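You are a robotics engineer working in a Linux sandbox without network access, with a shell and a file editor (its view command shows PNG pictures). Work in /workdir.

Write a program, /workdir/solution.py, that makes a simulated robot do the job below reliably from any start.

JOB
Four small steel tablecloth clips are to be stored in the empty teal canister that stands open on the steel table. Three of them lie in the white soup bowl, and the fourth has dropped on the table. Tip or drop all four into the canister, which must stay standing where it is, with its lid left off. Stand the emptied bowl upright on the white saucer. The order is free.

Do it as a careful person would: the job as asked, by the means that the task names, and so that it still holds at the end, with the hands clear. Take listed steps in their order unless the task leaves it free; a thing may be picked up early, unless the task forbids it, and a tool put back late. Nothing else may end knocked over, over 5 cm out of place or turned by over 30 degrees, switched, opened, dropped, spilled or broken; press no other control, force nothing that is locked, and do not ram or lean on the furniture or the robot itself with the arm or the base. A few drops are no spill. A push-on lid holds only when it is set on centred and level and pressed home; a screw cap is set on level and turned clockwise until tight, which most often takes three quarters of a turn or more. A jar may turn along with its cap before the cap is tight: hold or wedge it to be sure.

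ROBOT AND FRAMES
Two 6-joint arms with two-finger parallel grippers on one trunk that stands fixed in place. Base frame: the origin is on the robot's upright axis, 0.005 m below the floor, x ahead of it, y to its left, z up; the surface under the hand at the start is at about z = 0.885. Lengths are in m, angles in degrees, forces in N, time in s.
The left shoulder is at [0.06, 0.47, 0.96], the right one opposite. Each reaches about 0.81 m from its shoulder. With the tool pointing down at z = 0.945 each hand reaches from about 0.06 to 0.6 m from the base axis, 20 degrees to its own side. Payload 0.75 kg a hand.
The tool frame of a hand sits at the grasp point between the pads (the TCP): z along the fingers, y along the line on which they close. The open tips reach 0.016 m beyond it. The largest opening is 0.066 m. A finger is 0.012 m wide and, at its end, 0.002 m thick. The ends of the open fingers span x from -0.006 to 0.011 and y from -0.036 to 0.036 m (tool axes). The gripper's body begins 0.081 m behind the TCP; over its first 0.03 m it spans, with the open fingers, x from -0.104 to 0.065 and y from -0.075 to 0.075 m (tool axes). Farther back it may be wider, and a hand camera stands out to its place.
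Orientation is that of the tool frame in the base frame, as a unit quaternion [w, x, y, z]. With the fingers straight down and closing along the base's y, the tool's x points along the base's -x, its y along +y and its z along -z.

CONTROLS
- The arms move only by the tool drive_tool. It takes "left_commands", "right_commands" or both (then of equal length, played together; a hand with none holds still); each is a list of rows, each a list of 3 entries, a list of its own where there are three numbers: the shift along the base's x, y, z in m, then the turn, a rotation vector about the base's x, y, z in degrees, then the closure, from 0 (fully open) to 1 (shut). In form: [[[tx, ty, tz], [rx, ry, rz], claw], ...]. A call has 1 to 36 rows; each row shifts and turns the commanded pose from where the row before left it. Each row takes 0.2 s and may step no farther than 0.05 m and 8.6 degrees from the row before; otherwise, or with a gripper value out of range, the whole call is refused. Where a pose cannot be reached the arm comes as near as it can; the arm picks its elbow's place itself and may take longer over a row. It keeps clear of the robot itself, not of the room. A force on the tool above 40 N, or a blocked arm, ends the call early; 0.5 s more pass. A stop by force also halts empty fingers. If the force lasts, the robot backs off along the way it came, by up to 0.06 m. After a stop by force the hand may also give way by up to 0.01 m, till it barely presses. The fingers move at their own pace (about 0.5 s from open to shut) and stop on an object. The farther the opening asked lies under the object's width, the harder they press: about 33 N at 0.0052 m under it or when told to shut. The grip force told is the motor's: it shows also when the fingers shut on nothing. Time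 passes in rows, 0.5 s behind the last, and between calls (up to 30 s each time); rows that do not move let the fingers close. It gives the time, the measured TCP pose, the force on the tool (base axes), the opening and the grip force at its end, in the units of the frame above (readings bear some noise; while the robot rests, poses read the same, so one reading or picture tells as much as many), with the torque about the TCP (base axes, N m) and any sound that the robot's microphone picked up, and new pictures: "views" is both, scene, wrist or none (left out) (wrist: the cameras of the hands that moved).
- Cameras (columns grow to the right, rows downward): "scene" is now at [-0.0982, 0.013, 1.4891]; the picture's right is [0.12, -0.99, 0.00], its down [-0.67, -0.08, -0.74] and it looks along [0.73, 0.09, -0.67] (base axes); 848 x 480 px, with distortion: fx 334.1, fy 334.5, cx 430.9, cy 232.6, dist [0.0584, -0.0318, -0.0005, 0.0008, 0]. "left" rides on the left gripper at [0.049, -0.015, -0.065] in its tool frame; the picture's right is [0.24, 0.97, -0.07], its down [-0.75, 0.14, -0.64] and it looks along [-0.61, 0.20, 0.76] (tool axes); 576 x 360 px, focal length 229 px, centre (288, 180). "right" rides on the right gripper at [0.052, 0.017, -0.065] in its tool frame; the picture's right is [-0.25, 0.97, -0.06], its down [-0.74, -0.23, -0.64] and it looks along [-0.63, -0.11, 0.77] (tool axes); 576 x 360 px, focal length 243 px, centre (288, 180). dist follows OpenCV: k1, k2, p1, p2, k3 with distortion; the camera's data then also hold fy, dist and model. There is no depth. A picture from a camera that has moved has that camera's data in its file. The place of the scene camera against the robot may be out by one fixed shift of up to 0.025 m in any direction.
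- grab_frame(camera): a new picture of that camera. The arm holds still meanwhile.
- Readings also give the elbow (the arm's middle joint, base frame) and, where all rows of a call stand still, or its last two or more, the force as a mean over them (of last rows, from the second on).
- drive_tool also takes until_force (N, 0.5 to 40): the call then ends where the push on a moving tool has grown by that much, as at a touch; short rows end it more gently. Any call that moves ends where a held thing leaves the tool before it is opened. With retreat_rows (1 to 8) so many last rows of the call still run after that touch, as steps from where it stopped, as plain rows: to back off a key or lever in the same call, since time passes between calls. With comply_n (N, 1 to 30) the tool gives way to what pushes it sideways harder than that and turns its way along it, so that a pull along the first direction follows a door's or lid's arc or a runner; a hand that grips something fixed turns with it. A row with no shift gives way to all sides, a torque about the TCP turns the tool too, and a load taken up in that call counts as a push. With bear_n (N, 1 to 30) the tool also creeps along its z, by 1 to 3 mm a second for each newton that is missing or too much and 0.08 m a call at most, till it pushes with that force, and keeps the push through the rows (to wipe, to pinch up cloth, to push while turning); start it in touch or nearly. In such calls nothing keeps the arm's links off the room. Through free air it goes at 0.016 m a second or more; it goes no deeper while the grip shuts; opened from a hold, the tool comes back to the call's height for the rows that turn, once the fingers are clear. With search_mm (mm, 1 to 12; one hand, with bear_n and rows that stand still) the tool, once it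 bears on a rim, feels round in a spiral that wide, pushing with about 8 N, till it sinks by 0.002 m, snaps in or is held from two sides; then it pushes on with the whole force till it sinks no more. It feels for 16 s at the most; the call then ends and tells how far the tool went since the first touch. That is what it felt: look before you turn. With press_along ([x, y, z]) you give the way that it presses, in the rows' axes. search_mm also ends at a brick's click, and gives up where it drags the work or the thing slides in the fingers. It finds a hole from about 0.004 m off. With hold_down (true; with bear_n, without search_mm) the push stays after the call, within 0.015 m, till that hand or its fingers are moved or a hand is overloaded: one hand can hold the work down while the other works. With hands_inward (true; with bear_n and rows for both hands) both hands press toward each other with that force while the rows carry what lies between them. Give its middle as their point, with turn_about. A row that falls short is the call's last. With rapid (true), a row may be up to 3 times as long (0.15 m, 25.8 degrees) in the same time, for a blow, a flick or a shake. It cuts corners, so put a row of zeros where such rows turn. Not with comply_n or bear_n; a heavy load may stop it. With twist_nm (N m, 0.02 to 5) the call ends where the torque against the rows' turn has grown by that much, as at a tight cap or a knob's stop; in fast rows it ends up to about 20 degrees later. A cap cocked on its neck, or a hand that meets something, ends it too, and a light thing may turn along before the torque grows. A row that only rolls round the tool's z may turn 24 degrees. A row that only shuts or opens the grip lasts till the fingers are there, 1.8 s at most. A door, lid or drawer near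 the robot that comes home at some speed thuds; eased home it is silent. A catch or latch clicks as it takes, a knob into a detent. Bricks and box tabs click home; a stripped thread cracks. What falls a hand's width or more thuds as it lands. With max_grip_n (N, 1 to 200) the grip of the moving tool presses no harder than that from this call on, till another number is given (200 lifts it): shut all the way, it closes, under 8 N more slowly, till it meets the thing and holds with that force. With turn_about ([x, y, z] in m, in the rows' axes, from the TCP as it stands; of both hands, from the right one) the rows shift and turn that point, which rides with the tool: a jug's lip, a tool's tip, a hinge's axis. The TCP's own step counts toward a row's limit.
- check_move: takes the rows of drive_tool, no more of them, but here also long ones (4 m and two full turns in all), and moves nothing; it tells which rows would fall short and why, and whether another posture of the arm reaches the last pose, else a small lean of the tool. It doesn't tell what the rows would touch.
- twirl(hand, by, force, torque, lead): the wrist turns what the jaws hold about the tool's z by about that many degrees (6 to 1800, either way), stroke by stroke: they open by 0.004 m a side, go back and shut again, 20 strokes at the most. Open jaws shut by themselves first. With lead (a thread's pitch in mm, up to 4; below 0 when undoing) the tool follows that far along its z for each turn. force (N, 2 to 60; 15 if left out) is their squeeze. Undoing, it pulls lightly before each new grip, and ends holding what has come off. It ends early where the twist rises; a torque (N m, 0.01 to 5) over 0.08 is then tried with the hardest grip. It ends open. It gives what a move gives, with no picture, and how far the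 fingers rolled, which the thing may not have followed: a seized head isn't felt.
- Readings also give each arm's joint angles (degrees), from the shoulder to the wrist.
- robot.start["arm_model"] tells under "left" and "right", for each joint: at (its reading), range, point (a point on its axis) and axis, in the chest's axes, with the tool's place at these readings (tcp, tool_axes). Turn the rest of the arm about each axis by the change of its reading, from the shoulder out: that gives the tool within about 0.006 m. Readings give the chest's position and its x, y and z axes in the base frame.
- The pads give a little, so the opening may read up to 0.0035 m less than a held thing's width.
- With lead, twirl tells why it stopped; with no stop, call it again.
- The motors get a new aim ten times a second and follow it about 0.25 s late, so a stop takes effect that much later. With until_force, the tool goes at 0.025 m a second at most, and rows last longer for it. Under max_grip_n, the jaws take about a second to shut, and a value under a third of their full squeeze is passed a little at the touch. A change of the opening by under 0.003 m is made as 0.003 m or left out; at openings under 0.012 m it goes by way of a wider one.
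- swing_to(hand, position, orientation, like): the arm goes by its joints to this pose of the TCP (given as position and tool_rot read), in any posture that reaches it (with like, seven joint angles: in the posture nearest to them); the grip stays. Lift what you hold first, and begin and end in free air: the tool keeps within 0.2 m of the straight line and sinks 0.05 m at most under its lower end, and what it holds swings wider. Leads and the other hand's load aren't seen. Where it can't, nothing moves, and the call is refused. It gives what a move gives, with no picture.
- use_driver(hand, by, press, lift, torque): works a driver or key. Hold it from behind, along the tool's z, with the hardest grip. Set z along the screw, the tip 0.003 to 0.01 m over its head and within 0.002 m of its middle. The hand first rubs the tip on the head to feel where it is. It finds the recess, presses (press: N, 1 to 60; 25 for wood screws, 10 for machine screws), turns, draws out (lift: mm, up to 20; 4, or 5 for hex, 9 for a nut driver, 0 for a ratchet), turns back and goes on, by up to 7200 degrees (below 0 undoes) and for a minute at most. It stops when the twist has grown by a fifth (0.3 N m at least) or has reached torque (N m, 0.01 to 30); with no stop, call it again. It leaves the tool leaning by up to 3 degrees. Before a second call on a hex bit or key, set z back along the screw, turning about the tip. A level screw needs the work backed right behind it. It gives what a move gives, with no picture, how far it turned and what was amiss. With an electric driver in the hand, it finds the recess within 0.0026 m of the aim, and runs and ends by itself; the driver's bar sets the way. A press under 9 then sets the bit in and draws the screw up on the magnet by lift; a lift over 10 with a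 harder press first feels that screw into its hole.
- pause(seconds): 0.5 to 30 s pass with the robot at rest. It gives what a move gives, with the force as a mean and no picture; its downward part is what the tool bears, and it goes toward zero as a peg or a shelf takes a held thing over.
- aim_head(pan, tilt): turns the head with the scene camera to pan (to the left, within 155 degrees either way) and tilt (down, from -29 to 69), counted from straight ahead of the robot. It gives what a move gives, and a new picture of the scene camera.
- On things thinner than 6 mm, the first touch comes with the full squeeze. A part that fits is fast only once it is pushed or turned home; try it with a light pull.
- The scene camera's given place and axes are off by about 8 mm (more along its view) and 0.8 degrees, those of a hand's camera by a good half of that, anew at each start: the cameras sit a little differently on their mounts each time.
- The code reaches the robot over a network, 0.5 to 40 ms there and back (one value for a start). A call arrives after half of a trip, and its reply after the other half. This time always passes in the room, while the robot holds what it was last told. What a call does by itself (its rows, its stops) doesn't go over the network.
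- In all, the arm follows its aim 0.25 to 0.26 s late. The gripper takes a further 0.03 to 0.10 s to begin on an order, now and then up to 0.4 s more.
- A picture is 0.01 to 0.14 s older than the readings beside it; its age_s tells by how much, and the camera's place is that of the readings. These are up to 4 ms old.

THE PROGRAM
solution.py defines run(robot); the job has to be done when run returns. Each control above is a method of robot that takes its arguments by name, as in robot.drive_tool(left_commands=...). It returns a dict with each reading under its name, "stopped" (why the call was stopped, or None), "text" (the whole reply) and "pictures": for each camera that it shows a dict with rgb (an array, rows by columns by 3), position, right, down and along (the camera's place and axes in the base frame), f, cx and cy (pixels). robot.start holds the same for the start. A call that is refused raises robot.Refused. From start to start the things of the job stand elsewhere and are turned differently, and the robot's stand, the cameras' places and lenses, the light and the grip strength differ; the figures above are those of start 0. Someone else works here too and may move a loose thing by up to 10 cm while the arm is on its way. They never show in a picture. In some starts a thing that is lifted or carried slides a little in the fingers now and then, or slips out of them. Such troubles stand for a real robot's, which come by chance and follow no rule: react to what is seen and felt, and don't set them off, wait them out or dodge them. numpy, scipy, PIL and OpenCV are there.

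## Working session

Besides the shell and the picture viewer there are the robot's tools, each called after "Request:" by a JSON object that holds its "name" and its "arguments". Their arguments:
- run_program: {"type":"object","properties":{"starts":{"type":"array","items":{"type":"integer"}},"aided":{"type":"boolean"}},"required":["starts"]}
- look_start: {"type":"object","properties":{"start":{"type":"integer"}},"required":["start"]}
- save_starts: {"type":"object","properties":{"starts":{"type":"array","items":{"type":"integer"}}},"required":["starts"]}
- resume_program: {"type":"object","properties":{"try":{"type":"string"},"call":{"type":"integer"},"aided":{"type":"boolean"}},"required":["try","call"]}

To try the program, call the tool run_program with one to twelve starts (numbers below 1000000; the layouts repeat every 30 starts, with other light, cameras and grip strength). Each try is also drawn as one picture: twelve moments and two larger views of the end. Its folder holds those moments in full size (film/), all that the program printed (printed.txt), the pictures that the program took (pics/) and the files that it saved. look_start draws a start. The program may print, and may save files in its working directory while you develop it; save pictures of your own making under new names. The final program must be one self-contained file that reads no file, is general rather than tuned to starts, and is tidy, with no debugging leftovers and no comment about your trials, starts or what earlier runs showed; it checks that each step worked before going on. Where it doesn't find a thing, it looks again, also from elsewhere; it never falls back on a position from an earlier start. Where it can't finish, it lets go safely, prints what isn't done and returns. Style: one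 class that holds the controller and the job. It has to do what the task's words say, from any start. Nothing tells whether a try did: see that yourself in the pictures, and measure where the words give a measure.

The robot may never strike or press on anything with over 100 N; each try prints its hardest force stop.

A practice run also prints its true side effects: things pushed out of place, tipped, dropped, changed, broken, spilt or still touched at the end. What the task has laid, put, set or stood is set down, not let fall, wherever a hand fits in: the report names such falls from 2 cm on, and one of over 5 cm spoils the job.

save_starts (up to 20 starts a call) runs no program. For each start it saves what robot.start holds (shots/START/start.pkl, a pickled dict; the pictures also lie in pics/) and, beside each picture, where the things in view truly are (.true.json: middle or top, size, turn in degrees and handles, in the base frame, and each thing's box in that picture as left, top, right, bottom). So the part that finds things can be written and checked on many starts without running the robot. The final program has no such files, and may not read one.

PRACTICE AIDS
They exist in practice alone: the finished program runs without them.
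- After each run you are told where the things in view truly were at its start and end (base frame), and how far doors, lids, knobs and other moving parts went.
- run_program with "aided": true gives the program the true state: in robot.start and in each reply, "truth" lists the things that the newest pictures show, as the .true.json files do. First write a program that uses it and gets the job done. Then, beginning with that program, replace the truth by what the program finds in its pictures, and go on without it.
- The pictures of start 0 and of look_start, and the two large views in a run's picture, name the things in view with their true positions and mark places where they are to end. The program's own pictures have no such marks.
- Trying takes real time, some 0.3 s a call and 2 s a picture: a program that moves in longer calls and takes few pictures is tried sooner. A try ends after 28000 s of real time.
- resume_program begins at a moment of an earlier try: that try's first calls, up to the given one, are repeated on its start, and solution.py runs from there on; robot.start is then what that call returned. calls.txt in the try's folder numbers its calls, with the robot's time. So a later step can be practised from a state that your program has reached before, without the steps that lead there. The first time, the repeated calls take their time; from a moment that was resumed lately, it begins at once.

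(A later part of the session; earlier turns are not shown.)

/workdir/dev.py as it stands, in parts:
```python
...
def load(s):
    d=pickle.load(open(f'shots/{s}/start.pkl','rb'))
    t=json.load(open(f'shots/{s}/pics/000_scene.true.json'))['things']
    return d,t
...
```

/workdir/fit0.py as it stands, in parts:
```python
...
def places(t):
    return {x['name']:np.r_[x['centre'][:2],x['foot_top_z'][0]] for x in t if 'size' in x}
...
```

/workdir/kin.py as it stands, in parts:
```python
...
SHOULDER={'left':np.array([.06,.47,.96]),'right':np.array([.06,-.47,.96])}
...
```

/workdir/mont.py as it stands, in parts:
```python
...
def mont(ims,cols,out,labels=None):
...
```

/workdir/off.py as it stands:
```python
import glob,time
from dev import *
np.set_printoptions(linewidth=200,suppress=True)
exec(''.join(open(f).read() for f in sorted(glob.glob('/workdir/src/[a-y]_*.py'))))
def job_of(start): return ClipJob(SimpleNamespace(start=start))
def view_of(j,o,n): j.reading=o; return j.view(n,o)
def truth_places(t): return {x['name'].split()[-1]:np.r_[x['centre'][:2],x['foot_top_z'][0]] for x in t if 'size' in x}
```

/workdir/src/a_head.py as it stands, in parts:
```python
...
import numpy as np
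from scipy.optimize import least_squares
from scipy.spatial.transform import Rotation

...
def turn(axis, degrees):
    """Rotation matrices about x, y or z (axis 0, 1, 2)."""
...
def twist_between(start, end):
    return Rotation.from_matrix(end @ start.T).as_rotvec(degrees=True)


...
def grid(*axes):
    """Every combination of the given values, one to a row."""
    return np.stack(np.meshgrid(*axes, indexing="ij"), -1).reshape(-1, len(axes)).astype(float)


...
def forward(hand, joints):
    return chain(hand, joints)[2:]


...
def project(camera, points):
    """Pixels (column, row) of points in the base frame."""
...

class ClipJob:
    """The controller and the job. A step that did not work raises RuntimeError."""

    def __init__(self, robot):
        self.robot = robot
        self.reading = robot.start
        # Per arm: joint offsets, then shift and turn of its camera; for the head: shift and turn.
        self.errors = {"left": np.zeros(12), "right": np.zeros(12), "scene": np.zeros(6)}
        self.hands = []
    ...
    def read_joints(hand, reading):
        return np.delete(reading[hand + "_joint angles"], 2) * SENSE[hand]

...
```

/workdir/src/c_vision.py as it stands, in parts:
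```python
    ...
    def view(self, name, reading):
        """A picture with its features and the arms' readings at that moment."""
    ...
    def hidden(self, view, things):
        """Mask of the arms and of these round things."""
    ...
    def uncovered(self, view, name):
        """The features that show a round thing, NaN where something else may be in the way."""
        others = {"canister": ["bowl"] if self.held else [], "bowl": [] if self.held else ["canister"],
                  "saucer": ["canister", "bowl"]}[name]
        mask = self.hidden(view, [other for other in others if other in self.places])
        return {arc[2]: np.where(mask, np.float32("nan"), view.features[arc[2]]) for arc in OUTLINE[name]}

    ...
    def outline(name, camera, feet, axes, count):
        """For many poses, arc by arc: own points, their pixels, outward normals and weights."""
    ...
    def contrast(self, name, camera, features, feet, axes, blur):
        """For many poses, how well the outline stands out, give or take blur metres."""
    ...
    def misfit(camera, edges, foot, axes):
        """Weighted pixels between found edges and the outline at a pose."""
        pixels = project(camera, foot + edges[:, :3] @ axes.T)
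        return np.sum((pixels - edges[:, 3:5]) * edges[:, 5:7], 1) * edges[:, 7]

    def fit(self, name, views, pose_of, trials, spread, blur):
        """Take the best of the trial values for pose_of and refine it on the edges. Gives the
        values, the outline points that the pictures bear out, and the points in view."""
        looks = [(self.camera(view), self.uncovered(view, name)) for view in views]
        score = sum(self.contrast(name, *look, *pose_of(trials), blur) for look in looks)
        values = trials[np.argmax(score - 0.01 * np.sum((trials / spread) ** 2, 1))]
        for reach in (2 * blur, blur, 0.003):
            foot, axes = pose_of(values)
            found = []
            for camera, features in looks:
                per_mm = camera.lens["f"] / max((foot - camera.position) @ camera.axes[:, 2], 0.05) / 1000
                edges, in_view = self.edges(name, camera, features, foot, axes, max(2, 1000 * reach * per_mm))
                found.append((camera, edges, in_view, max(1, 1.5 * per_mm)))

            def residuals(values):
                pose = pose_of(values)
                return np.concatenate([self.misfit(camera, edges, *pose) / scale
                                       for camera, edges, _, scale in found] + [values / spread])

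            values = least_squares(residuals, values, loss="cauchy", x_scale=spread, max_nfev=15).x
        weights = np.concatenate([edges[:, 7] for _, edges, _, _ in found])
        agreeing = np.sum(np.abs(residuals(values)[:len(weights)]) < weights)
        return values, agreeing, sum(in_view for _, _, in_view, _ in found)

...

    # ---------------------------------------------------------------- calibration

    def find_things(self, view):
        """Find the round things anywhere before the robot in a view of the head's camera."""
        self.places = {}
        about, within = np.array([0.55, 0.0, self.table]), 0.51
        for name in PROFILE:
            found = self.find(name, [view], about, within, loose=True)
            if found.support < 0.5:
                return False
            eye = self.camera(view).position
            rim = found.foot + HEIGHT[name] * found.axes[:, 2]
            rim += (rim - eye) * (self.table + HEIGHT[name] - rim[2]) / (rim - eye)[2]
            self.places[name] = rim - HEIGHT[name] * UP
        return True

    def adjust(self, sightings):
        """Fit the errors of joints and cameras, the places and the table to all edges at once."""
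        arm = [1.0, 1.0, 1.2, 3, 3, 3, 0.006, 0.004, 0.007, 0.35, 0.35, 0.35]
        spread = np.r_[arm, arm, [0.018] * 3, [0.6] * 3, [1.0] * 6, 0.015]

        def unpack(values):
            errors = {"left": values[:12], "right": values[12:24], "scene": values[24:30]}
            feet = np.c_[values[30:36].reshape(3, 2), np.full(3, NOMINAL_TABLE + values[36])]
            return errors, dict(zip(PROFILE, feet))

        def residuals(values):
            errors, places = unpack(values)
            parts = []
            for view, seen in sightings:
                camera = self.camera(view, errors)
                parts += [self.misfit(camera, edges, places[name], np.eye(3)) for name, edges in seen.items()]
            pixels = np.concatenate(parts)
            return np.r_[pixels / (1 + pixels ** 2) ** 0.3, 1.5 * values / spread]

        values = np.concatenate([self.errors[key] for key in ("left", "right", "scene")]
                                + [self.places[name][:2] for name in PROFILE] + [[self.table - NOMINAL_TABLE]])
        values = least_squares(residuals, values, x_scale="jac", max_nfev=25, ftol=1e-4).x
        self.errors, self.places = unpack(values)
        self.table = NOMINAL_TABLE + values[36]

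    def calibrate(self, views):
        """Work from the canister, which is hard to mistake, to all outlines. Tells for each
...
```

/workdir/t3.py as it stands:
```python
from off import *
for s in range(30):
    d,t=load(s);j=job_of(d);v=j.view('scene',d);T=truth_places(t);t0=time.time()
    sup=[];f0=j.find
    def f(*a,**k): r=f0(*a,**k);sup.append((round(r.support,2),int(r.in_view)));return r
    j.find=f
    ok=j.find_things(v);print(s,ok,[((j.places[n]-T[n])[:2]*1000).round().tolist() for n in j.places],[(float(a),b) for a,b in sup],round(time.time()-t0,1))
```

```bash
cd /workdir && cat > t4.py <<'E'
from off import *
ims=[]
for s in (7,13,17):
    d,t=load(s);j=job_of(d);v=j.view('scene',d);T=truth_places(t)
    im=d['pictures']['scene']['rgb'][...,::-1].copy()
    m=j.hidden(v,[]);im[m]=im[m]*.6+np.array([80,0,0])
    ims.append(im[60:400,150:800])
mont(ims,2,'v/a.png')
E
python3 t4.py
```

```text
(no output)
```

View /workdir/v/a.png

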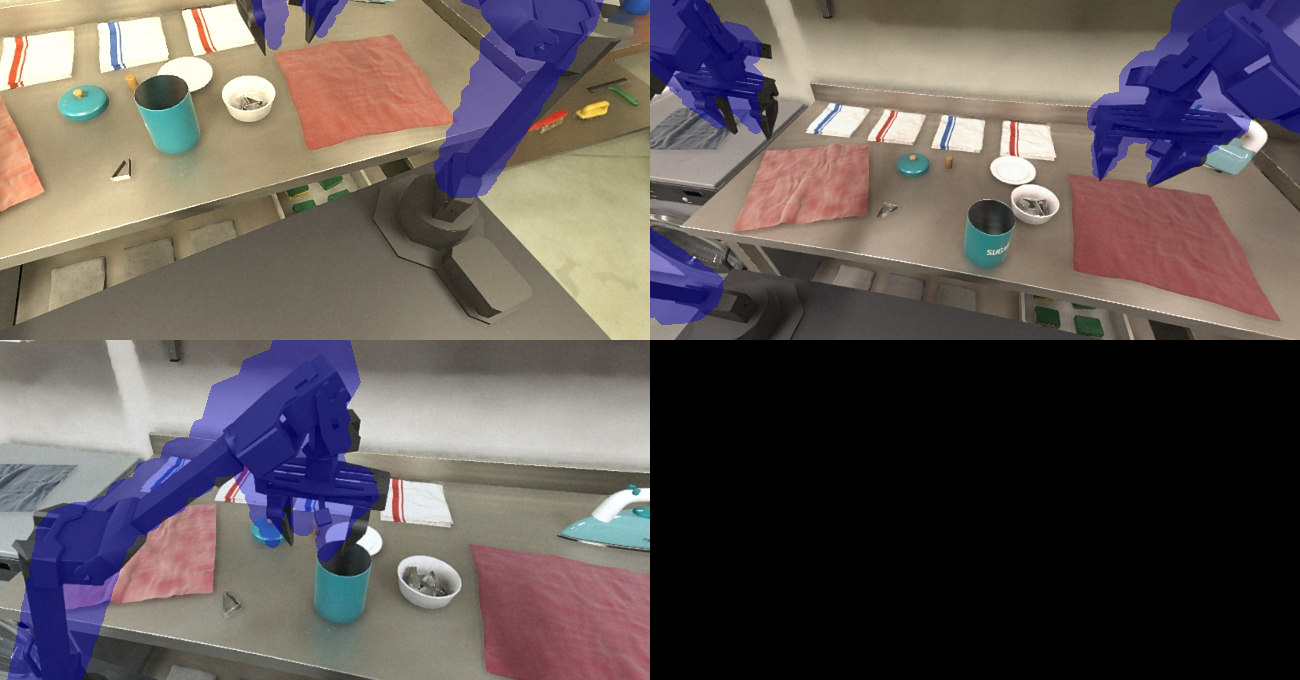

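```bash
cd /workdir && python3 - <<'E'
s=open('src/c_vision.py').read()
a=s.index('    def fit(self');b=s.index('    # ---------------------------------------------------------------- calibration')
new='''    def refine(self, name, looks, pose_of, values, spread, blur):
        """Fit the values of pose_of to the edges. Gives the pose, the outline points in view
        and the share of them that the pictures bear out."""
        for reach in (2 * blur, blur, 0.003):
            foot, axes = pose_of(values)
            found = []
            for camera, features in looks:
                per_mm = camera.lens["f"] / max((foot - camera.position) @ camera.axes[:, 2], 0.05) / 1000
                edges, in_view = self.edges(name, camera, features, foot, axes, max(2, 1000 * reach * per_mm))
                found.append((camera, edges, in_view, max(1, 1.5 * per_mm)))

            def residuals(values):
                pose = pose_of(values)
                return np.concatenate([self.misfit(camera, edges, *pose) / scale
                                       for camera, edges, _, scale in found] + [values / spread])

            values = least_squares(residuals, values, loss="cauchy", x_scale=spread, max_nfev=15).x
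        weights = np.concatenate([edges[:, 7] for _, edges, _, _ in found])
        agreeing = np.sum(np.abs(residuals(values)[:len(weights)]) < weights)
        in_view = sum(count for _, _, count, _ in found)
        foot, axes = pose_of(values)
        return SimpleNamespace(foot=foot, axes=axes, in_view=in_view, support=agreeing / max(in_view, 22))

    def fit(self, name, views, pose_of, trials, spread, blur):
        """Refine the most promising of the trial values for pose_of till one fits well."""
        looks = [(self.camera(view), self.uncovered(view, name)) for view in views]
        score = sum(self.contrast(name, *look, *pose_of(trials), blur) for look in looks)
        score -= 0.01 * np.sum((trials / spread) ** 2, 1)
        feet, fits = pose_of(trials)[0], []
        while len(fits) < 12 and score.max() > -np.inf and not (fits and fits[-1].support > 0.85):
            best = score.argmax()
            fits.append(self.refine(name, looks, pose_of, trials[best], spread, blur))
            score[np.linalg.norm(feet - feet[best], axis=1) < 5 * blur] = -np.inf
        return max(fits, key=lambda found: found.support)

    def find(self, name, views, about, within, loose=False):
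        """Search for a round thing that stands near a point. A loose fit also lets it lean
        and rise, for a camera that is not yet calibrated."""
        spread = np.array([1, 1, 0.02, 3, 3] if loose else [1, 1, 0.001, 0.2, 0.2])
        steps = np.arange(-within, within + 1e-6, 0.006)

        def pose_of(values):
            return about + values[..., :3], turn(0, values[..., 3]) @ turn(1, values[..., 4])

        return self.fit(name, views, pose_of, grid(steps, steps, [0], [0], [0]), spread, 0.007 if loose else 0.004)

'''
open('src/c_vision.py','w').write(s[:a]+new+s[b:].replace('if found.support < 0.5:','if found.support < 0.7:'))
E
python3 t3.py
```

```text
0 True [[-9.0, -11.0], [-10.0, -8.0], [-9.0, -12.0]] [(0.97, 104), (1.0, 78), (1.0, 52)] 1.1
1 True [[-55.0, 13.0], [-53.0, 23.0], [-62.0, 20.0]] [(0.95, 104), (1.0, 78), (1.0, 36)] 0.9
2 True [[-10.0, 10.0], [-12.0, 13.0], [-10.0, 8.0]] [(0.95, 104), (1.0, 51), (1.0, 43)] 0.9
3 True [[-40.0, 19.0], [-41.0, 26.0], [-44.0, 20.0]] [(0.94, 104), (1.0, 78), (1.0, 38)] 0.9
4 True [[-10.0, -12.0], [-8.0, -11.0], [-2.0, -11.0]] [(0.98, 104), (0.99, 78), (1.0, 36)] 1.0
5 True [[-33.0, -31.0], [-31.0, -20.0], [-31.0, -24.0]] [(0.97, 104), (1.0, 78), (1.0, 52)] 1.0
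6 True [[2.0, 22.0], [6.0, 25.0], [8.0, 26.0]] [(0.93, 104), (1.0, 73), (0.96, 52)] 0.9
7 True [[-21.0, 18.0], [-15.0, 21.0], [-19.0, 20.0]] [(0.95, 104), (0.99, 78), (1.0, 33)] 0.9
8 True [[3.0, -7.0], [6.0, -4.0], [9.0, -5.0]] [(0.93, 104), (0.97, 78), (0.98, 44)] 1.0
9 True [[-41.0, -25.0], [-47.0, -19.0], [-53.0, -26.0]] [(0.94, 104), (1.0, 78), (0.98, 52)] 0.9
10 True [[8.0, -17.0], [8.0, -14.0], [10.0, -16.0]] [(0.96, 104), (1.0, 78), (1.0, 40)] 0.9
11 True [[-29.0, 6.0], [-30.0, 18.0], [-40.0, 12.0]] [(0.95, 104), (1.0, 78), (1.0, 52)] 1.0
12 True [[-4.0, -7.0], [-3.0, -3.0], [-5.0, -5.0]] [(0.95, 104), (1.0, 78), (1.0, 41)] 0.9
13 True [[-15.0, -8.0], [-17.0, -2.0], [-22.0, -6.0]] [(0.9, 104), (1.0, 65), (1.0, 44)] 0.9
14 True [[-18.0, -9.0], [-22.0, -4.0], [-19.0, -7.0]] [(0.95, 104), (1.0, 78), (1.0, 52)] 0.9
15 True [[-7.0, 6.0], [-4.0, 12.0], [-6.0, 11.0]] [(0.93, 104), (1.0, 78), (1.0, 52)] 0.9
16 True [[-8.0, 5.0], [-8.0, 6.0], [-6.0, 7.0]] [(0.95, 104), (1.0, 78), (0.96, 47)] 1.0
17 False [[19.0, -8.0], [27.0, -8.0]] [(0.93, 87), (1.0, 78), (0.68, 18)] 1.2
18 True [[-15.0, -0.0], [-15.0, 5.0], [-14.0, 4.0]] [(0.96, 104), (0.99, 78), (1.0, 47)] 1.0
19 True [[-38.0, -8.0], [-47.0, 4.0], [-49.0, -3.0]] [(0.96, 104), (1.0, 78), (1.0, 50)] 0.9
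20 True [[-49.0, 3.0], [-49.0, 13.0], [-54.0, 13.0]] [(0.92, 104), (0.9, 78), (0.95, 42)] 1.0
21 True [[-21.0, -11.0], [-21.0, -4.0], [-23.0, -6.0]] [(0.91, 104), (1.0, 78), (1.0, 52)] 1.0
22 True [[9.0, 2.0], [10.0, 4.0], [13.0, 2.0]] [(0.94, 104), (1.0, 72), (1.0, 36)] 1.0
23 True [[-20.0, -1.0], [-21.0, 8.0], [-19.0, 4.0]] [(0.94, 104), (0.97, 78), (1.0, 41)] 1.0
24 True [[-12.0, 4.0], [-12.0, 10.0], [-13.0, 7.0]] [(0.92, 104), (0.97, 78), (0.98, 52)] 1.0
25 True [[-11.0, 7.0], [-12.0, 16.0], [-11.0, 9.0]] [(0.96, 104), (1.0, 78), (1.0, 36)] 1.0
26 True [[-39.0, 15.0], [-41.0, 21.0], [-42.0, 23.0]] [(0.95, 104), (0.95, 78), (0.95, 40)] 1.0
27 True [[-39.0, 7.0], [-37.0, 15.0], [-39.0, 14.0]] [(0.95, 104), (0.99, 78), (1.0, 40)] 0.9
28 True [[-18.0, -12.0], [-19.0, -8.0], [-16.0, -10.0]] [(0.96, 104), (1.0, 78), (0.94, 35)] 0.9
29 True [[-44.0, 3.0], [-46.0, 11.0], [-50.0, 6.0]] [(0.95, 104), (1.0, 78), (1.0, 38)] 1.0
```

```bash
cd /workdir && cat fit3.py | head -70; python3 -c "
import pickle
l=pickle.load(open('runs/004_start8/log.pkl','rb'))
print(l[2].keys()); print(l[2]['text']); print({k:v for k,v in l[2]['pictures']['left'].items() if k!='rgb'}); print(l[2]['truth'][:2])
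print(l[0].keys())
"; head -12 runs/004_start8/calls.txt | cut -c1-200
```

```text
from fit0 import *
np.set_printoptions(linewidth=200,suppress=True)
def grav(q,m):
    def U(q):
        R=rot(2,q[0])@rot(1,q[1]);e=R@UPPER;R=R@rot(1,q[2]);w=e+FORE*R[:,2];R=R@rot(2,q[3])@rot(1,q[4])@rot(2,q[5])
        return 9.81*(.85*e[2]+.45*w[2]+.75*(w+R@[-.01,0,.09])[2]+m[0]*(w+R@m[1])[2])
    return np.array([(U(q+np.eye(6)[j]*.01)-U(q))/np.radians(.01) for j in range(6)])*-1
rows=[]
for s in(3,8,11):
    log=pickle.load(open(f'runs/004_start{s}/log.pkl','rb'))
    for i,o in enumerate(log):
        if i==0 or 31<=i<=39 or i>55 or (s==3 and i>46) or i in(42,43,44,47,48): continue
        rows.append((joints(o,o['h']),o['qcmd'],o['qcmd']-o['q0'],i>44,s))
for mass in(.2,.3,.4):
  print(mass)
  G=np.array([grav(r[0],(mass*r[3],[0,.055,.21])) for r in rows]);E=np.array([r[0]-r[1] for r in rows]);Dq=np.array([r[2] for r in rows]);L=np.array([r[3] for r in rows])
  for j in range(6):
    k=np.abs(Dq[:,j])>4;sg=-np.sign(Dq[k,j]);A=np.c_[G[k,j],sg*np.abs(G[k,j]),sg]
    c=np.linalg.lstsq(A,E[k,j],rcond=None)[0];r=E[k,j]-A@c;print(j,c.round(3),'rms',r[~L[k]].std().round(2),'loaded',r[L[k]].round(1)[:12])
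# in-hand pose
for s in(3,8,11):
    log=pickle.load(open(f'runs/004_start{s}/log.pkl','rb'))
    off={3:[1.2,.6,-.8,-3.5,.3,.4],8:[.2,1.1,-.5,-1.5,.9,-2.9],11:[.3,-.2,.3,0,-1.2,1.]}[s]
    for i in (42,43,46,49,51,52,55):
        o=log[i];b=[t for t in o.get('truth',[]) if 'bowl' in t['name']]
        if b and (s!=3 or i<47):
            p,R=fk('right',joints(o,'right')+off);print(s,o['tag'],(R.T@(b[0]['centre']-p)*1000).round(),b[0]['tilt'],end=' | ')
    print()
dict_keys(['stopped', 'text', 't', 'left_position', 'left_tool_rot', 'left_ft_force', 'left_mean force', 'left_wrist_torque', 'left_finger_gap', 'left_grasp_force', 'left_joint angles', 'left_elbow', 'right_position', 'right_tool_rot', 'right_ft_force', 'right_mean force', 'right_wrist_torque', 'right_finger_gap', 'right_grasp_force', 'right_joint angles', 'right_elbow', "left joints allow a turn about the tool's z of", 'chest position', 'chest axes', 'head pan, tilt', 'truth', 'pictures', 'qcmd', 'q0', 'h', 'tag'])
t: 4.9
left_position: [0.275, 0.0293, 1.1012]
left_tool_rot: [0.143, 0.706, 0.612, 0.327]
left_ft_force: [-4.3, 22.2, -9.1]
left_mean force: [-4.38, 21.8, -8.69]
left_wrist_torque: [0.19, 0.2, 0.21]
left_finger_gap: 0.0659
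left_grasp_force: 0.1
left_joint angles: [79.6, 27.9, 0.0, 52.0, -42.6, 102.1, -27.1]
left_elbow: [0.0949, 0.28, 1.1971]
right_position: [0.2972, -0.1935, 1.206]
right_tool_rot: [-0.004, -0.001, 1.0, -0.004]
right_ft_force: [1.2, 0.7, 1.9]
right_mean force: [1.01, 1.55, 2.31]
right_wrist_torque: [-0.16, 0.02, -0.05]
right_finger_gap: 0.0659
right_grasp_force: 0.1
right_joint angles: [49.3, 10.7, 0.0, 46.6, 0.2, 123.4, 49.2]
right_elbow: [0.1339, -0.383, 1.244]
left joints allow a turn about the tool's z of: [140.0, -200.0]
chest position: [-0.0001, -0.0001, 0.96]
chest axes: [[1.0, 0.0, 0.0], [0.0, 1.0, 0.0], [0.0, 0.0, 1.0]]
head pan, tilt: [-5.6, 47.5]
{'position': array([0.2247, 0.0694, 1.1597]), 'right': array([ 0.69  , -0.0187,  0.7236]), 'down': array([-0.3188, -0.9053,  0.2807]), 'along': array([ 0.6498, -0.4244, -0.6306]), 'f': 222.0, 'cx': 288.0, 'cy': 180.0, 'age_s': 0.02}
[{'name': 'tablecloth clip', 'centre': [0.462, -0.196, 0.92], 'size': [0.051, 0.041, 0.013], 'yaw': -122.0, 'tilt': 23, 'foot_top_z': [0.901, 0.939]}, {'name': 'canister', 'centre': [0.333, -0.024, 0.952], 'size': [0.106, 0.106, 0.135], 'yaw': -172.0, 'tilt': 0, 'foot_top_z': [0.884, 1.019]}]
dict_keys(['stopped', 'text', 't', 'left_position', 'left_tool_rot', 'left_ft_force', 'left_wrist_torque', 'left_finger_gap', 'left_grasp_force', 'left_joint angles', 'left_elbow', 'right_position', 'right_tool_rot', 'right_ft_force', 'right_wrist_torque', 'right_finger_gap', 'right_grasp_force', 'right_joint angles', 'right_elbow', 'chest position', 'chest axes', 'head pan, tilt', 'truth', 'pictures', 'arm_model'])
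1 0.8 s swing_to
2 4.9 s drive_tool
3 11.8 s drive_tool
4 14.0 s drive_tool
5 20.3 s drive_tool
6 23.6 s drive_tool
7 26.3 s drive_tool
8 31.4 s drive_tool
9 35.1 s drive_tool
10 40.1 s drive_tool
11 43.0 s drive_tool
12 50.7 s drive_tool
```

```bash
cd /workdir && cat > t5.py <<'E'
from off import *
import pickle
for s in (3,8,11):
    log=pickle.load(open(f'runs/004_start{s}/log.pkl','rb'))
    T=truth_places(log[0]['truth'])
    cal={h:[o for o in log[1:] if o['tag']=='cal' and o['h']==h] for h in SHOULDER}
    ref=None
    for sl in (slice(0,12),slice(0,6),slice(6,12),slice(0,4),slice(4,8)):
        j=job_of(log[0]);v=j.view('scene',log[0]);j.find_things(v);t0=time.time()
        views=[v]+[view_of(j,o,h) for h in SHOULDER for o in cal[h][sl]]
        r=j.calibrate(views)
        tcp=np.array([forward(log[i]['h'],j.read_joints(log[i]['h'],log[i])+j.errors[log[i]['h']][:6])[0] for i in (31,36,42,49,55)])
        rel=tcp-[j.places[n] for n in('canister','canister','bowl','canister','saucer')]
        if ref is None: ref=rel
        print(s,sl.start,sl.stop,{k:round(float(x),2) for k,x in r.items()},[((j.places[n]-T[n])*1000).round(1).tolist() for n in j.places],'rel',np.linalg.norm(rel-ref,axis=1).round(4)*1000,round(time.time()-t0,1))
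        for h in j.errors: print('    ',h,(j.errors[h]*([1]*6+[1000]*3+[1]*3)[-len(j.errors[h]):]).round(1))
E
python3 t5.py
```

```text
3 0 12 {'scene': 0.75, 'left': 0.76, 'right': 0.58} [[0.8, -3.8, 1.7], [115.2, 91.7, 1.7], [0.3, -5.7, 1.7]] rel [0. 0. 0. 0. 0.] 9.1
     left [-0.8  0.3 -0.4  0.1 -2.5 -0.6  3.4  2.8 -5.7  0.1 -0.3 -0. ]
     right [ 1.1  0.3 -0.5 -3.6  0.3  0.4 -2.9 -5.1  4.8 -0.5  0.2  0. ]
     scene [  2.8 -11.1  18.6  -0.5  -0.9  -0.3]
3 0 6 {'scene': 0.78, 'left': 0.69, 'right': 0.53} [[1.0, -4.8, -0.0], [114.0, 93.2, -0.0], [0.3, -7.1, -0.0]] rel [1.  0.9 2.6 0.9 0.7] 5.0
     left [-0.9  0.4 -0.4  0.2 -2.6 -0.6  3.2  3.  -4.9  0.2 -0.3 -0. ]
     right [ 1.   0.4 -0.3 -3.6  0.2  0.4 -1.9 -5.3  4.8 -0.5  0.   0. ]
     scene [  4.5 -12.7  16.9  -0.5  -0.8  -0.2]
3 6 12 {'scene': 0.77, 'left': 0.81, 'right': 0.71} [[0.8, -3.9, 3.4], [108.1, 112.3, 3.4], [0.2, -6.1, 3.4]] rel [ 0.2  0.9 22.5  1.1  0.8] 5.1
     left [-0.8  0.  -0.4  0.1 -2.5 -0.4  2.7  2.9 -5.4  0.1 -0.1 -0. ]
     right [ 1.   0.2 -0.4 -3.5  0.3  0.7 -2.4 -4.2  3.8 -0.4  0.1  0. ]
     scene [ 11.4 -19.5  23.6  -0.1  -0.2   0.2]
3 0 4 {'scene': 0.72, 'left': 0.71, 'right': 0.56} [[-1.0, -3.4, -1.0], [124.0, 91.0, -1.0], [-3.1, -8.7, -1.0]] rel [ 1.   2.3 10.8  4.3  6.3] 4.0
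     left [-1.   0.6 -0.5  0.2 -2.3  0.1  4.8  4.8 -6.2  0.2 -0.5 -0. ]
     right [ 1.3 -0.1  0.1 -3.7 -0.5 -1.8 -2.  -9.3  7.7 -0.2  0.   0. ]
     scene [ 6.3 -8.7 18.  -0.3 -0.5 -0.7]
3 4 8 {'scene': 0.79, 'left': 0.7, 'right': 0.62} [[1.2, -2.4, 3.8], [97.0, 96.6, 3.8], [2.3, -4.8, 3.8]] rel [ 1.3  1.6 19.8  1.   1.4] 4.0
     left [-0.8 -0.1 -0.5  0.2 -2.1 -0.3  3.   3.4 -4.4  0.1 -0.2 -0. ]
     right [ 1.1  0.4 -1.  -3.6  0.5  0.3 -2.  -4.4  5.5 -0.3 -0.   0. ]
     scene [ 16.7 -12.   25.6  -0.    0.1  -0.6]
8 0 12 {'scene': 0.97, 'left': 0.94, 'right': 0.93} [[-0.6, -4.4, -1.9], [-0.9, -4.6, -1.9], [-1.5, -5.5, -1.9]] rel [0. 0. 0. 0. 0.] 6.1
     left [ 0.8  0.1  0.3 -3.5 -1.1  1.3  2.8 -0.7 -9.3 -0.1 -0.2  0. ]
     right [-0.1  0.4  0.3 -1.3  0.8 -3.  -7.2 -2.   4.9  0.3 -0.2 -0. ]
     scene [-7.5  6.8 19.6 -0.2  1.2 -0.2]
8 0 6 {'scene': 0.97, 'left': 0.96, 'right': 0.93} [[-0.2, -4.7, -1.8], [-0.6, -4.8, -1.8], [-1.5, -5.8, -1.8]] rel [0.4 0.5 0.4 0.3 0.4] 3.0
     left [ 0.8  0.1  0.2 -3.5 -1.   1.4  2.3 -0.4 -9.1 -0.  -0.1  0. ]
     right [-0.1  0.3  0.4 -1.3  0.7 -3.  -7.4 -2.1  5.1  0.3 -0.2 -0. ]
     scene [-6.9  6.4 19.8 -0.2  1.2 -0.2]
8 6 12 {'scene': 0.97, 'left': 0.93, 'right': 0.94} [[0.1, -4.3, -2.0], [-0.3, -4.7, -2.0], [-0.6, -5.7, -2.0]] rel [0.3 0.1 0.8 0.9 1.1] 3.4
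     left [ 0.9  0.2  0.3 -3.5 -1.1  1.4  2.7 -0.6 -9.4 -0.  -0.2  0. ]
     right [-0.   0.6  0.  -1.4  0.9 -2.9 -6.7 -2.   4.   0.3 -0.2 -0. ]
     scene [-7.2  7.1 19.2 -0.2  1.1 -0.3]
8 0 4 {'scene': 0.97, 'left': 0.97, 'right': 0.94} [[-1.1, -4.5, -0.3], [-1.5, -4.5, -0.3], [-2.4, -5.5, -0.3]] rel [1.1 1.  0.9 0.6 0.9] 2.0
     left [ 0.7  0.2 -0.1 -3.4 -0.7  1.5  2.4 -0.3 -9.  -0.  -0.2  0. ]
     right [ 0.   0.3  0.3 -1.4  0.9 -2.9 -7.4 -1.8  4.8  0.3 -0.2 -0. ]
     scene [-7.8  6.5 21.1 -0.2  1.2 -0.2]
8 4 8 {'scene': 0.97, 'left': 0.93, 'right': 0.9} [[-1.7, -5.5, -2.4], [-2.1, -6.0, -2.4], [-2.4, -7.2, -2.4]] rel [1.3 1.4 1.4 2.2 2.5] 2.6
     left [ 0.6  0.2  0.1 -3.5 -1.   1.2  3.3 -1.1 -8.5 -0.2 -0.2  0. ]
     right [-0.   0.4  0.6 -1.3  0.7 -2.9 -6.2 -2.1  2.8  0.3 -0.1 -0. ]
     scene [-9.1  6.5 19.  -0.2  1.1 -0.3]
11 0 12 {'scene': 0.67, 'left': 0.68, 'right': 0.57} [[0.3, 3.1, -2.0], [120.7, 102.0, -2.0], [0.7, 5.3, -2.0]] rel [0. 0. 0. 0. 0.] 8.8
     left [ 0.2 -0.   0.7  0.4 -0.  -0.7 -5.4  2.3 -2.   0.4 -0.2 -0. ]
     right [ 0.6  0.3 -0.1 -0.1 -1.3  0.9 -3.6  1.7 -0.3 -0.1 -0.  -0. ]
     scene [-8.2 -0.9 17.5  0.  -0.5  0.1]
11 0 6 {'scene': 0.81, 'left': 0.67, 'right': 0.5} [[-0.8, 2.9, -0.9], [100.3, 99.1, -0.9], [-0.6, 3.7, -0.9]] rel [ 1.4  1.2 19.6  1.4  3.7] 5.2
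     left [ 0.1  0.1  0.5  0.4  0.2 -0.5 -5.   2.5 -2.5  0.3 -0.3 -0. ]
     right [ 0.8 -0.2  0.3 -0.1 -1.5  0.4 -2.6  1.8  0.6  0.2 -0.2 -0. ]
     scene [ 7.7  3.1 20.9  0.5  0.7 -1. ]
11 6 12 {'scene': 0.67, 'left': 0.68, 'right': 0.65} [[-0.5, 3.6, -1.6], [120.1, 101.9, -1.6], [0.0, 6.2, -1.6]] rel [0.6 0.6 1.3 0.6 1. ] 4.7
     left [ 0.2 -0.1  0.8  0.4  0.1 -0.9 -5.2  1.7 -2.4  0.4 -0.2 -0. ]
     right [ 0.8  0.4 -0.2 -0.1 -1.2  1.1 -3.5  1.9 -0.5 -0.2 -0.1 -0. ]
     scene [-9.2 -0.9 18.   0.  -0.5  0.1]
11 0 4 {'scene': 0.8, 'left': 0.66, 'right': 0.49} [[-4.4, 4.1, 2.3], [106.1, 114.5, 2.3], [0.3, 12.7, 2.3]] rel [ 4.1  3.2 15.6  1.1  4.8] 3.9
     left [-0.2 -0.3  0.5  0.5  0.5  0.8 -2.1  7.2 -4.2  0.7 -0.6 -0. ]
     right [ 1.1 -0.6  0.4  0.  -1.4  0.  -2.9  0.8 -0.6  0.2 -0.2 -0. ]
     scene [ -1.3 -13.   22.7   0.2   0.3   1.4]
11 4 8 {'scene': 0.68, 'left': 0.76, 'right': 0.66} [[-1.1, 0.7, -1.8], [131.4, 109.0, -1.8], [3.3, 12.0, -1.8]] rel [ 3.5  4.4 14.3  5.5 10.6] 3.3
     left [ 0.2 -0.4  0.7 -0.1  0.1  0.8 -6.9  4.2  1.9  0.2 -0.1 -0. ]
     right [ 0.2  0.5  0.1  0.3 -1.5 -1.5 -3.2 -1.4 -3.1  0.1  0.  -0. ]
     scene [-16.7 -10.7  16.2   0.   -0.9   0.9]
```

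```bash
cd /workdir && cat > t6.py <<'E'
from off import *
import pickle
ims=[]
for s in (3,11):
    log=pickle.load(open(f'runs/004_start{s}/log.pkl','rb'))
    T=truth_places(log[0]['truth'])
    j=job_of(log[0]);v=j.view('scene',log[0])
    f0=j.refine
    def f(*a,**k): r=f0(*a,**k);print(a[0],r.foot.round(3),round(r.support,2),int(r.in_view),twist_between(np.eye(3),r.axes).round(1));return r
    j.refine=f
    print(j.find_things(v),T)
    im=cv2.resize(v.picture['rgb'][...,::-1].copy(),None,fx=4,fy=4,interpolation=cv2.INTER_CUBIC)
    c=j.camera(v)
    for n in j.places:
        for _,_,_,px,_,_ in j.outline(n,c,j.places[n][None],np.eye(3)[None],20):
            for p in px[0]: cv2.circle(im,(int(p[0]*4+2),int(p[1]*4+2)),1,(0,0,255),-1)
    p=(project(c,T['bowl'])*4).astype(int);ims.append(im[p[1]-300:p[1]+200,p[0]-400:p[0]+200])
mont(ims,2,'v/a.png')
E
python3 t6.py
```

```text
canister [ 0.409 -0.058  0.861] 0.94 104 [0.1 0.1 0. ]
bowl [ 0.484 -0.245  0.86 ] 1.0 78 [-0.1 -0.9  0. ]
saucer [ 0.63  -0.147  0.864] 1.0 38 [-0.   0.1 -0. ]
True {'clip': array([0.345, 0.109, 0.883]), 'canister': array([ 0.423, -0.073,  0.883]), 'bowl': array([ 0.497, -0.259,  0.883]), 'saucer': array([ 0.647, -0.161,  0.883])}
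canister [ 0.397 -0.065  0.851] 0.95 104 [-0.2  0.6 -0. ]
bowl [ 0.499 -0.263  0.849] 1.0 78 [-0.3 -0.3  0. ]
saucer [ 0.665 -0.174  0.848] 1.0 52 [-0.   0.7 -0. ]
True {'clip': array([0.451, 0.083, 0.876]), 'canister': array([ 0.392, -0.068,  0.876]), 'bowl': array([ 0.491, -0.266,  0.876]), 'saucer': array([ 0.659, -0.178,  0.876])}
```

View /workdir/v/a.png

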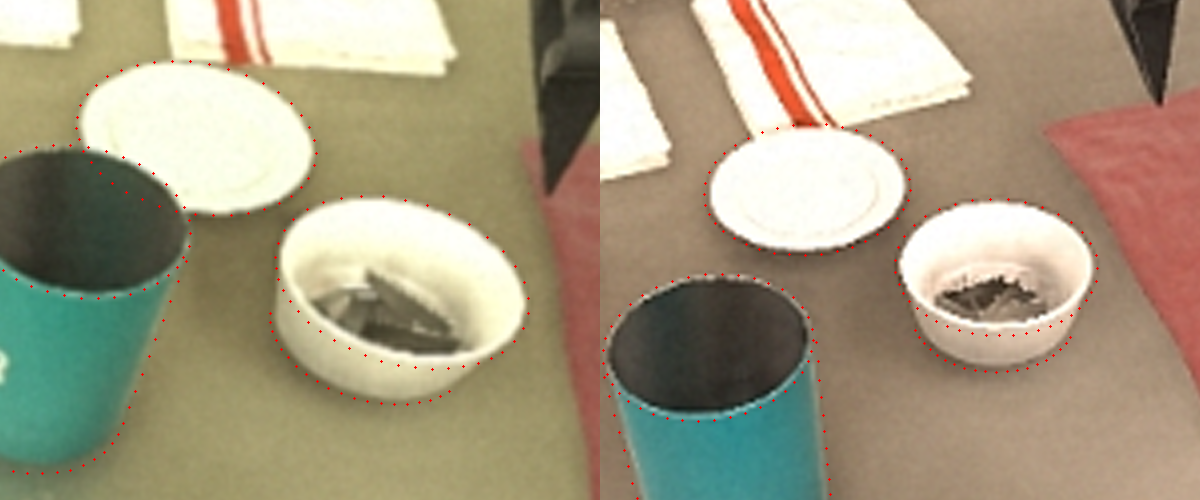

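```bash
cd /workdir && cat > t6.py <<'E'
from off import *
import pickle
for s in (3,11):
    log=pickle.load(open(f'runs/004_start{s}/log.pkl','rb'))
    j=job_of(log[0]);v=j.view('scene',log[0])
    j.find_things(v)
    f0=j.refine
    def f(*a,**k): r=f0(*a,**k);print(a[0],r.foot.round(3),round(r.support,2),int(r.in_view),twist_between(np.eye(3),r.axes).round(1));return r
    j.refine=f
    j.find('bowl',[v],j.places['bowl'],.09,True)
    j.find('bowl',[v],j.places['saucer']-[.04,0,0],.02,True)
E
python3 t6.py
```

```text
bowl [ 0.456 -0.233  0.885] 0.46 78 [0. 0. 0.]
bowl [ 0.551 -0.241  0.883] 0.18 78 [ -2.4 -13.5   0.3]
bowl [ 0.53  -0.125  0.903] 0.82 45 [-0.1  0.1 -0. ]
bowl [ 0.536 -0.268  0.82 ] 0.68 78 [ 3.9 11.4  0.4]
bowl [ 0.552 -0.297  0.841] 0.28 78 [-0.4 -6.   0. ]
bowl [ 0.532 -0.193  0.884] 0.21 73 [ 1.  -3.5 -0. ]
bowl [ 0.489 -0.167  0.89 ] 0.18 55 [-0.1 -0.6  0. ]
bowl [ 0.525 -0.248  0.897] 0.26 78 [-3.6 -4.1  0.1]
bowl [ 0.523 -0.31   0.849] 0.19 78 [-4.3 -0.4  0. ]
bowl [ 0.521 -0.31   0.875] 0.18 78 [-0.4 -0.5  0. ]
bowl [ 0.369 -0.159  0.885] 0.07 60 [0.1 0.  0. ]
bowl [ 0.462 -0.242  0.875] 0.27 78 [13.  -7.  -0.8]
bowl [ 0.53  -0.125  0.903] 0.82 45 [-0.1  0.1 -0. ]
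bowl [ 0.461 -0.248  0.885] 0.15 78 [0. 0. 0.]
bowl [ 0.575 -0.255  0.88 ] 0.29 78 [  0.5 -32.9  -0.1]
bowl [ 0.559 -0.155  0.891] 0.79 66 [-0.1  0.8 -0. ]
bowl [ 0.522 -0.247  0.911] 0.28 78 [-22.6  -4.9   1. ]
bowl [ 0.535 -0.278  0.823] 0.69 78 [ 4.4 14.5  0.6]
bowl [ 0.524 -0.29   0.886] 0.18 78 [1.2 0.  0. ]
bowl [ 0.332 -0.119  1.056] 0.31 65 [20.4  3.   0.5]
bowl [ 0.542 -0.28   0.817] 0.73 78 [ 7.  13.   0.8]
bowl [ 0.497 -0.315  0.89 ] 0.18 78 [ 1.  -0.5 -0. ]
bowl [ 0.494 -0.281  0.85 ] 0.29 78 [4.1 1.1 0. ]
bowl [ 0.354 -0.216  0.886] 0.05 78 [-0.   0.1 -0. ]
bowl [ 0.483 -0.239  0.873] 0.32 78 [-5.4 19.  -0.9]
bowl [ 0.559 -0.155  0.891] 0.78 67 [-0.1  0.8 -0. ]
bowl [ 0.626 -0.167  0.849] 0.63 78 [ 2.4 14.7  0.3]
bowl [ 0.411 -0.139  1.   ] 0.26 74 [ 3.2 12.5  0.3]
```

```bash
cd /workdir && python3 - <<'E'
s=open('src/c_vision.py').read()
s=s.replace('''            def residuals(values):
                pose = pose_of(values)
                return np.concatenate([self.misfit(camera, edges, *pose) / scale
                                       for camera, edges, _, scale in found] + [values / spread])

            values = least_squares(residuals, values, loss="cauchy", x_scale=spread, max_nfev=15).x
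        weights = np.concatenate([edges[:, 7] for _, edges, _, _ in found])
        agreeing = np.sum(np.abs(residuals(values)[:len(weights)]) < weights)
''','''            def misfits(values):
                pose = pose_of(values)
                return np.concatenate([self.misfit(camera, edges, *pose) / scale for camera, edges, _, scale in found])

            values = solve(misfits, values, spread)
        weights = np.concatenate([edges[:, 7] for _, edges, _, _ in found])
        agreeing = np.sum(np.abs(misfits(values)) < weights)
''')
s=s.replace('''        def residuals(values):
            errors, places = unpack(values)''','''        def misfits(values):
            errors, places = unpack(values)''')
s=s.replace('''            pixels = np.concatenate(parts)
            return np.r_[pixels / (1 + pixels ** 2) ** 0.3, 1.5 * values / spread]
''','''            return np.concatenate(parts)
''')
s=s.replace('''        values = least_squares(residuals, values, x_scale="jac", max_nfev=25, ftol=1e-4).x
''','''        values = solve(misfits, values, spread / 1.5)
''')
s=s.replace('fits[-1].support > 0.85','fits[-1].support > 0.9')
open('src/c_vision.py','w').write(s)
s=open('src/a_head.py').read()
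s=s.replace('from scipy.optimize import least_squares\n','')
s=s.replace('''class ClipJob:''','''def solve(misfits, values, spread):
    """Least squares that discount misfits over 1; each value is expected within its spread."""
    for _ in range(12):
        now = misfits(values)
        slopes = np.array([misfits(values + step) - now for step in np.diag(1e-5 * spread)]) / 1e-5
        weighted = slopes / (1 + now ** 2)
        step = np.linalg.solve(weighted @ slopes.T + np.eye(len(values)), weighted @ now + values / spread)
        values = values - step * spread
        if np.abs(step @ slopes).max(initial=0) < 0.03:
            break
    return values


class ClipJob:''')
open('src/a_head.py','w').write(s)
E
python3 t6.py | head -20; python3 t5.py | grep -v '^    '; python3 t3.py | awk '{print $1,$2,$9,$10,$11,$12,$13,$14}'
```

```text
bowl [ 0.483 -0.244  0.86 ] 1.0 78 [-0.1 -0.8  0. ]
bowl [ 0.53  -0.125  0.903] 0.82 45 [-0.1  0.1 -0. ]
bowl [ 0.497 -0.263  0.851] 1.0 78 [-0.2 -0.2  0. ]
bowl [ 0.559 -0.155  0.892] 0.78 67 [-0.1  0.8 -0. ]
bowl [ 0.638 -0.174  0.848] 0.32 78 [-1.6  5.3 -0.1]
bowl [ 0.526 -0.178  0.906] 0.13 77 [1.8 1.3 0. ]
3 0 12 {'scene': 0.98, 'left': 0.96, 'right': 0.93} [[1.7, -3.5, 1.8], [0.5, -3.1, 1.8], [1.6, -5.4, 1.8]] rel [0. 0. 0. 0. 0.] 3.5
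3 0 6 {'scene': 0.98, 'left': 0.95, 'right': 0.95} [[1.7, -4.6, 0.0], [0.5, -4.2, 0.0], [1.4, -6.7, 0.0]] rel [1.1 0.9 0.6 0.9 0.6] 1.9
3 6 12 {'scene': 0.98, 'left': 0.97, 'right': 0.93} [[0.6, -3.6, 3.5], [-1.1, -3.6, 3.5], [0.2, -6.3, 3.5]] rel [0.5 0.2 1.7 1.  1.4] 2.1
3 0 4 {'scene': 0.98, 'left': 0.94, 'right': 0.93} [[2.6, -5.5, 0.1], [1.7, -5.1, 0.1], [2.5, -7.3, 0.1]] rel [2.  2.  1.3 0.8 0.4] 1.3
3 4 8 {'scene': 0.98, 'left': 0.96, 'right': 0.95} [[2.8, -2.9, 0.9], [1.7, -2.7, 0.9], [2.8, -4.9, 0.9]] rel [1.9 1.8 0.9 0.7 0.8] 1.4
8 0 12 {'scene': 0.97, 'left': 0.94, 'right': 0.93} [[-0.6, -4.4, -1.9], [-0.9, -4.6, -1.9], [-1.5, -5.5, -1.9]] rel [0. 0. 0. 0. 0.] 4.0
8 0 6 {'scene': 0.97, 'left': 0.96, 'right': 0.93} [[-0.2, -4.7, -1.8], [-0.6, -4.8, -1.8], [-1.5, -5.7, -1.8]] rel [0.5 0.6 0.5 0.3 0.4] 2.0
8 6 12 {'scene': 0.97, 'left': 0.93, 'right': 0.94} [[0.1, -4.4, -2.0], [-0.3, -4.7, -2.0], [-0.6, -5.7, -2.0]] rel [0.3 0.1 0.8 0.9 1. ] 2.5
8 0 4 {'scene': 0.97, 'left': 0.97, 'right': 0.94} [[-0.9, -4.5, -0.5], [-1.4, -4.6, -0.5], [-2.1, -5.5, -0.5]] rel [0.9 0.8 0.7 0.5 0.6] 1.8
8 4 8 {'scene': 0.97, 'left': 0.93, 'right': 0.9} [[-1.5, -5.4, -2.4], [-1.9, -5.9, -2.4], [-2.1, -7.1, -2.4]] rel [1.2 1.4 1.2 1.9 2.1] 1.8
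11 0 12 {'scene': 0.99, 'left': 0.96, 'right': 0.96} [[0.5, 3.4, -0.8], [2.3, 4.7, -0.8], [1.3, 5.5, -0.8]] rel [0. 0. 0. 0. 0.] 4.0
11 0 6 {'scene': 0.99, 'left': 0.96, 'right': 0.95} [[1.0, 3.2, -0.6], [2.9, 4.2, -0.6], [1.9, 5.1, -0.6]] rel [0.1 0.1 0.3 0.4 0.5] 2.2
11 6 12 {'scene': 0.99, 'left': 0.96, 'right': 0.98} [[0.3, 3.5, -1.2], [2.2, 5.2, -1.2], [1.1, 5.9, -1.2]] rel [0.2 0.2 0.2 0.7 0.4] 1.9
11 0 4 {'scene': 0.99, 'left': 0.96, 'right': 0.96} [[-0.1, 3.4, 0.9], [2.2, 4.6, 0.9], [1.1, 6.1, 0.9]] rel [1.1 0.9 0.4 0.7 0.8] 1.2
11 4 8 {'scene': 0.99, 'left': 0.96, 'right': 0.97} [[1.5, 2.9, -2.4], [3.1, 4.3, -2.4], [2.1, 4.8, -2.4]] rel [1.5 1.4 0.8 1.3 0.7] 1.5
0 True [(0.97, 104), (1.0, 78), (1.0, 52)]
1 True [(0.94, 104), (1.0, 78), (1.0, 36)]
2 True [(0.95, 104), (1.0, 51), (1.0, 43)]
3 True [(0.94, 104), (1.0, 78), (1.0, 38)]
4 True [(0.98, 104), (0.99, 78), (1.0, 36)]
5 True [(0.97, 104), (1.0, 78), (1.0, 52)]
6 True [(0.93, 104), (1.0, 73), (0.96, 52)]
7 True [(0.95, 104), (0.99, 78), (1.0, 33)]
8 True [(0.94, 104), (0.97, 78), (1.0, 44)]
9 True [(0.94, 104), (1.0, 78), (0.98, 52)]
10 True [(0.95, 104), (1.0, 78), (1.0, 40)]
11 True [(0.95, 104), (1.0, 78), (1.0, 52)]
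12 True [(0.95, 104), (1.0, 78), (1.0, 41)]
13 True [(0.9, 104), (1.0, 64), (1.0, 44)]
14 True [(0.95, 104), (1.0, 78), (1.0, 52)]
15 True [(0.93, 104), (1.0, 78), (1.0, 52)]
16 True [(0.95, 104), (1.0, 78), (0.96, 47)]
17 True [(0.94, 87), (1.0, 78), (0.73, 19)]
18 True [(0.96, 104), (0.99, 78), (1.0, 47)]
19 True [(0.96, 104), (1.0, 78), (1.0, 50)]
20 True [(0.92, 104), (0.9, 78), (0.95, 42)]
21 True [(0.91, 104), (1.0, 78), (1.0, 52)]
22 True [(0.94, 104), (1.0, 72), (1.0, 36)]
23 True [(0.94, 104), (0.97, 78), (1.0, 41)]
24 True [(0.92, 104), (0.99, 78), (0.98, 52)]
25 True [(0.95, 104), (1.0, 78), (1.0, 36)]
26 True [(0.95, 104), (0.95, 78), (0.92, 40)]
27 True [(0.95, 104), (0.99, 78), (1.0, 40)]
28 True [(0.96, 104), (1.0, 78), (0.94, 35)]
29 True [(0.95, 104), (1.0, 78), (1.0, 38)]
```

```bash
cd /workdir && cat > t7.py <<'E'
from off import *
import pickle
ims=[];lab=[];E={}
for s in (3,8,11):
    log=pickle.load(open(f'runs/004_start{s}/log.pkl','rb'))
    cal={h:[o for o in log[1:] if o['tag']=='cal' and o['h']==h] for h in SHOULDER}
    j=job_of(log[0]);v=j.view('scene',log[0]);j.find_things(v)
    views=[v]+[view_of(j,o,h) for h in SHOULDER for o in cal[h]]
    j.calibrate(views);E[s]=(j.errors,j.places,j.table)
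    c=[t for t in log[0]['truth'] if 'clip' in t['name'] and np.hypot(*(t['centre']-j.places['bowl'])[:2])>.1][0]
    n=0
    for v in [views[0],view_of(j,log[30],'left')]+views[1:]:
        cam=j.camera(v);g=np.arange(-.06,.06,.0006);P=np.stack([c['centre'][0]-g[:,None]+0*g,c['centre'][1]-g[None]+0*g[:,None],np.full((len(g),)*2,j.table+.007)],-1)
        px=project(cam,P)
        if not(0<px[100,100,0]<v.picture['rgb'].shape[1] and 0<px[100,100,1]<v.picture['rgb'].shape[0]): continue
        if j.hidden(v,list(j.places))[int(px[100,100,1]),int(px[100,100,0])]: continue
        if n<7: ims.append(cv2.remap(v.picture['rgb'][...,::-1].copy(),px.astype(np.float32),None,cv2.INTER_CUBIC));lab.append(f'{s} {v.name} {np.linalg.norm(cam.position-c["centre"]):.2f}');n+=1
    for _ in range(7-n): ims.append(ims[0]*0);lab.append('')
mont(ims,7,'v/a.png',lab);pickle.dump(E,open('cal3.pkl','wb'))
ims=[]
for s in range(30):
    d,t=load(s);T=truth_places(t);c=[x for x in t if 'clip' in x['name'] and np.hypot(*(x['centre']-T['bowl'])[:2])>.1]
    if not c: continue
    b=c[0]['box'];x,y=(b[0]+b[2])//2,(b[1]+b[3])//2
    ims.append(cv2.resize(d['pictures']['scene']['rgb'][y-25:y+25,x-25:x+25,::-1],None,fx=3,fy=3,interpolation=cv2.INTER_CUBIC))
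mont(ims,9,'v/b.png')
E
python3 t7.py
```

```text
Traceback (most recent call last):
  File "/workdir/t7.py", line 24, in <module>
    b=c[0]['box'];x,y=(b[0]+b[2])//2,(b[1]+b[3])//2
      ~~~~^^^^^^^
KeyError: 'box'
```

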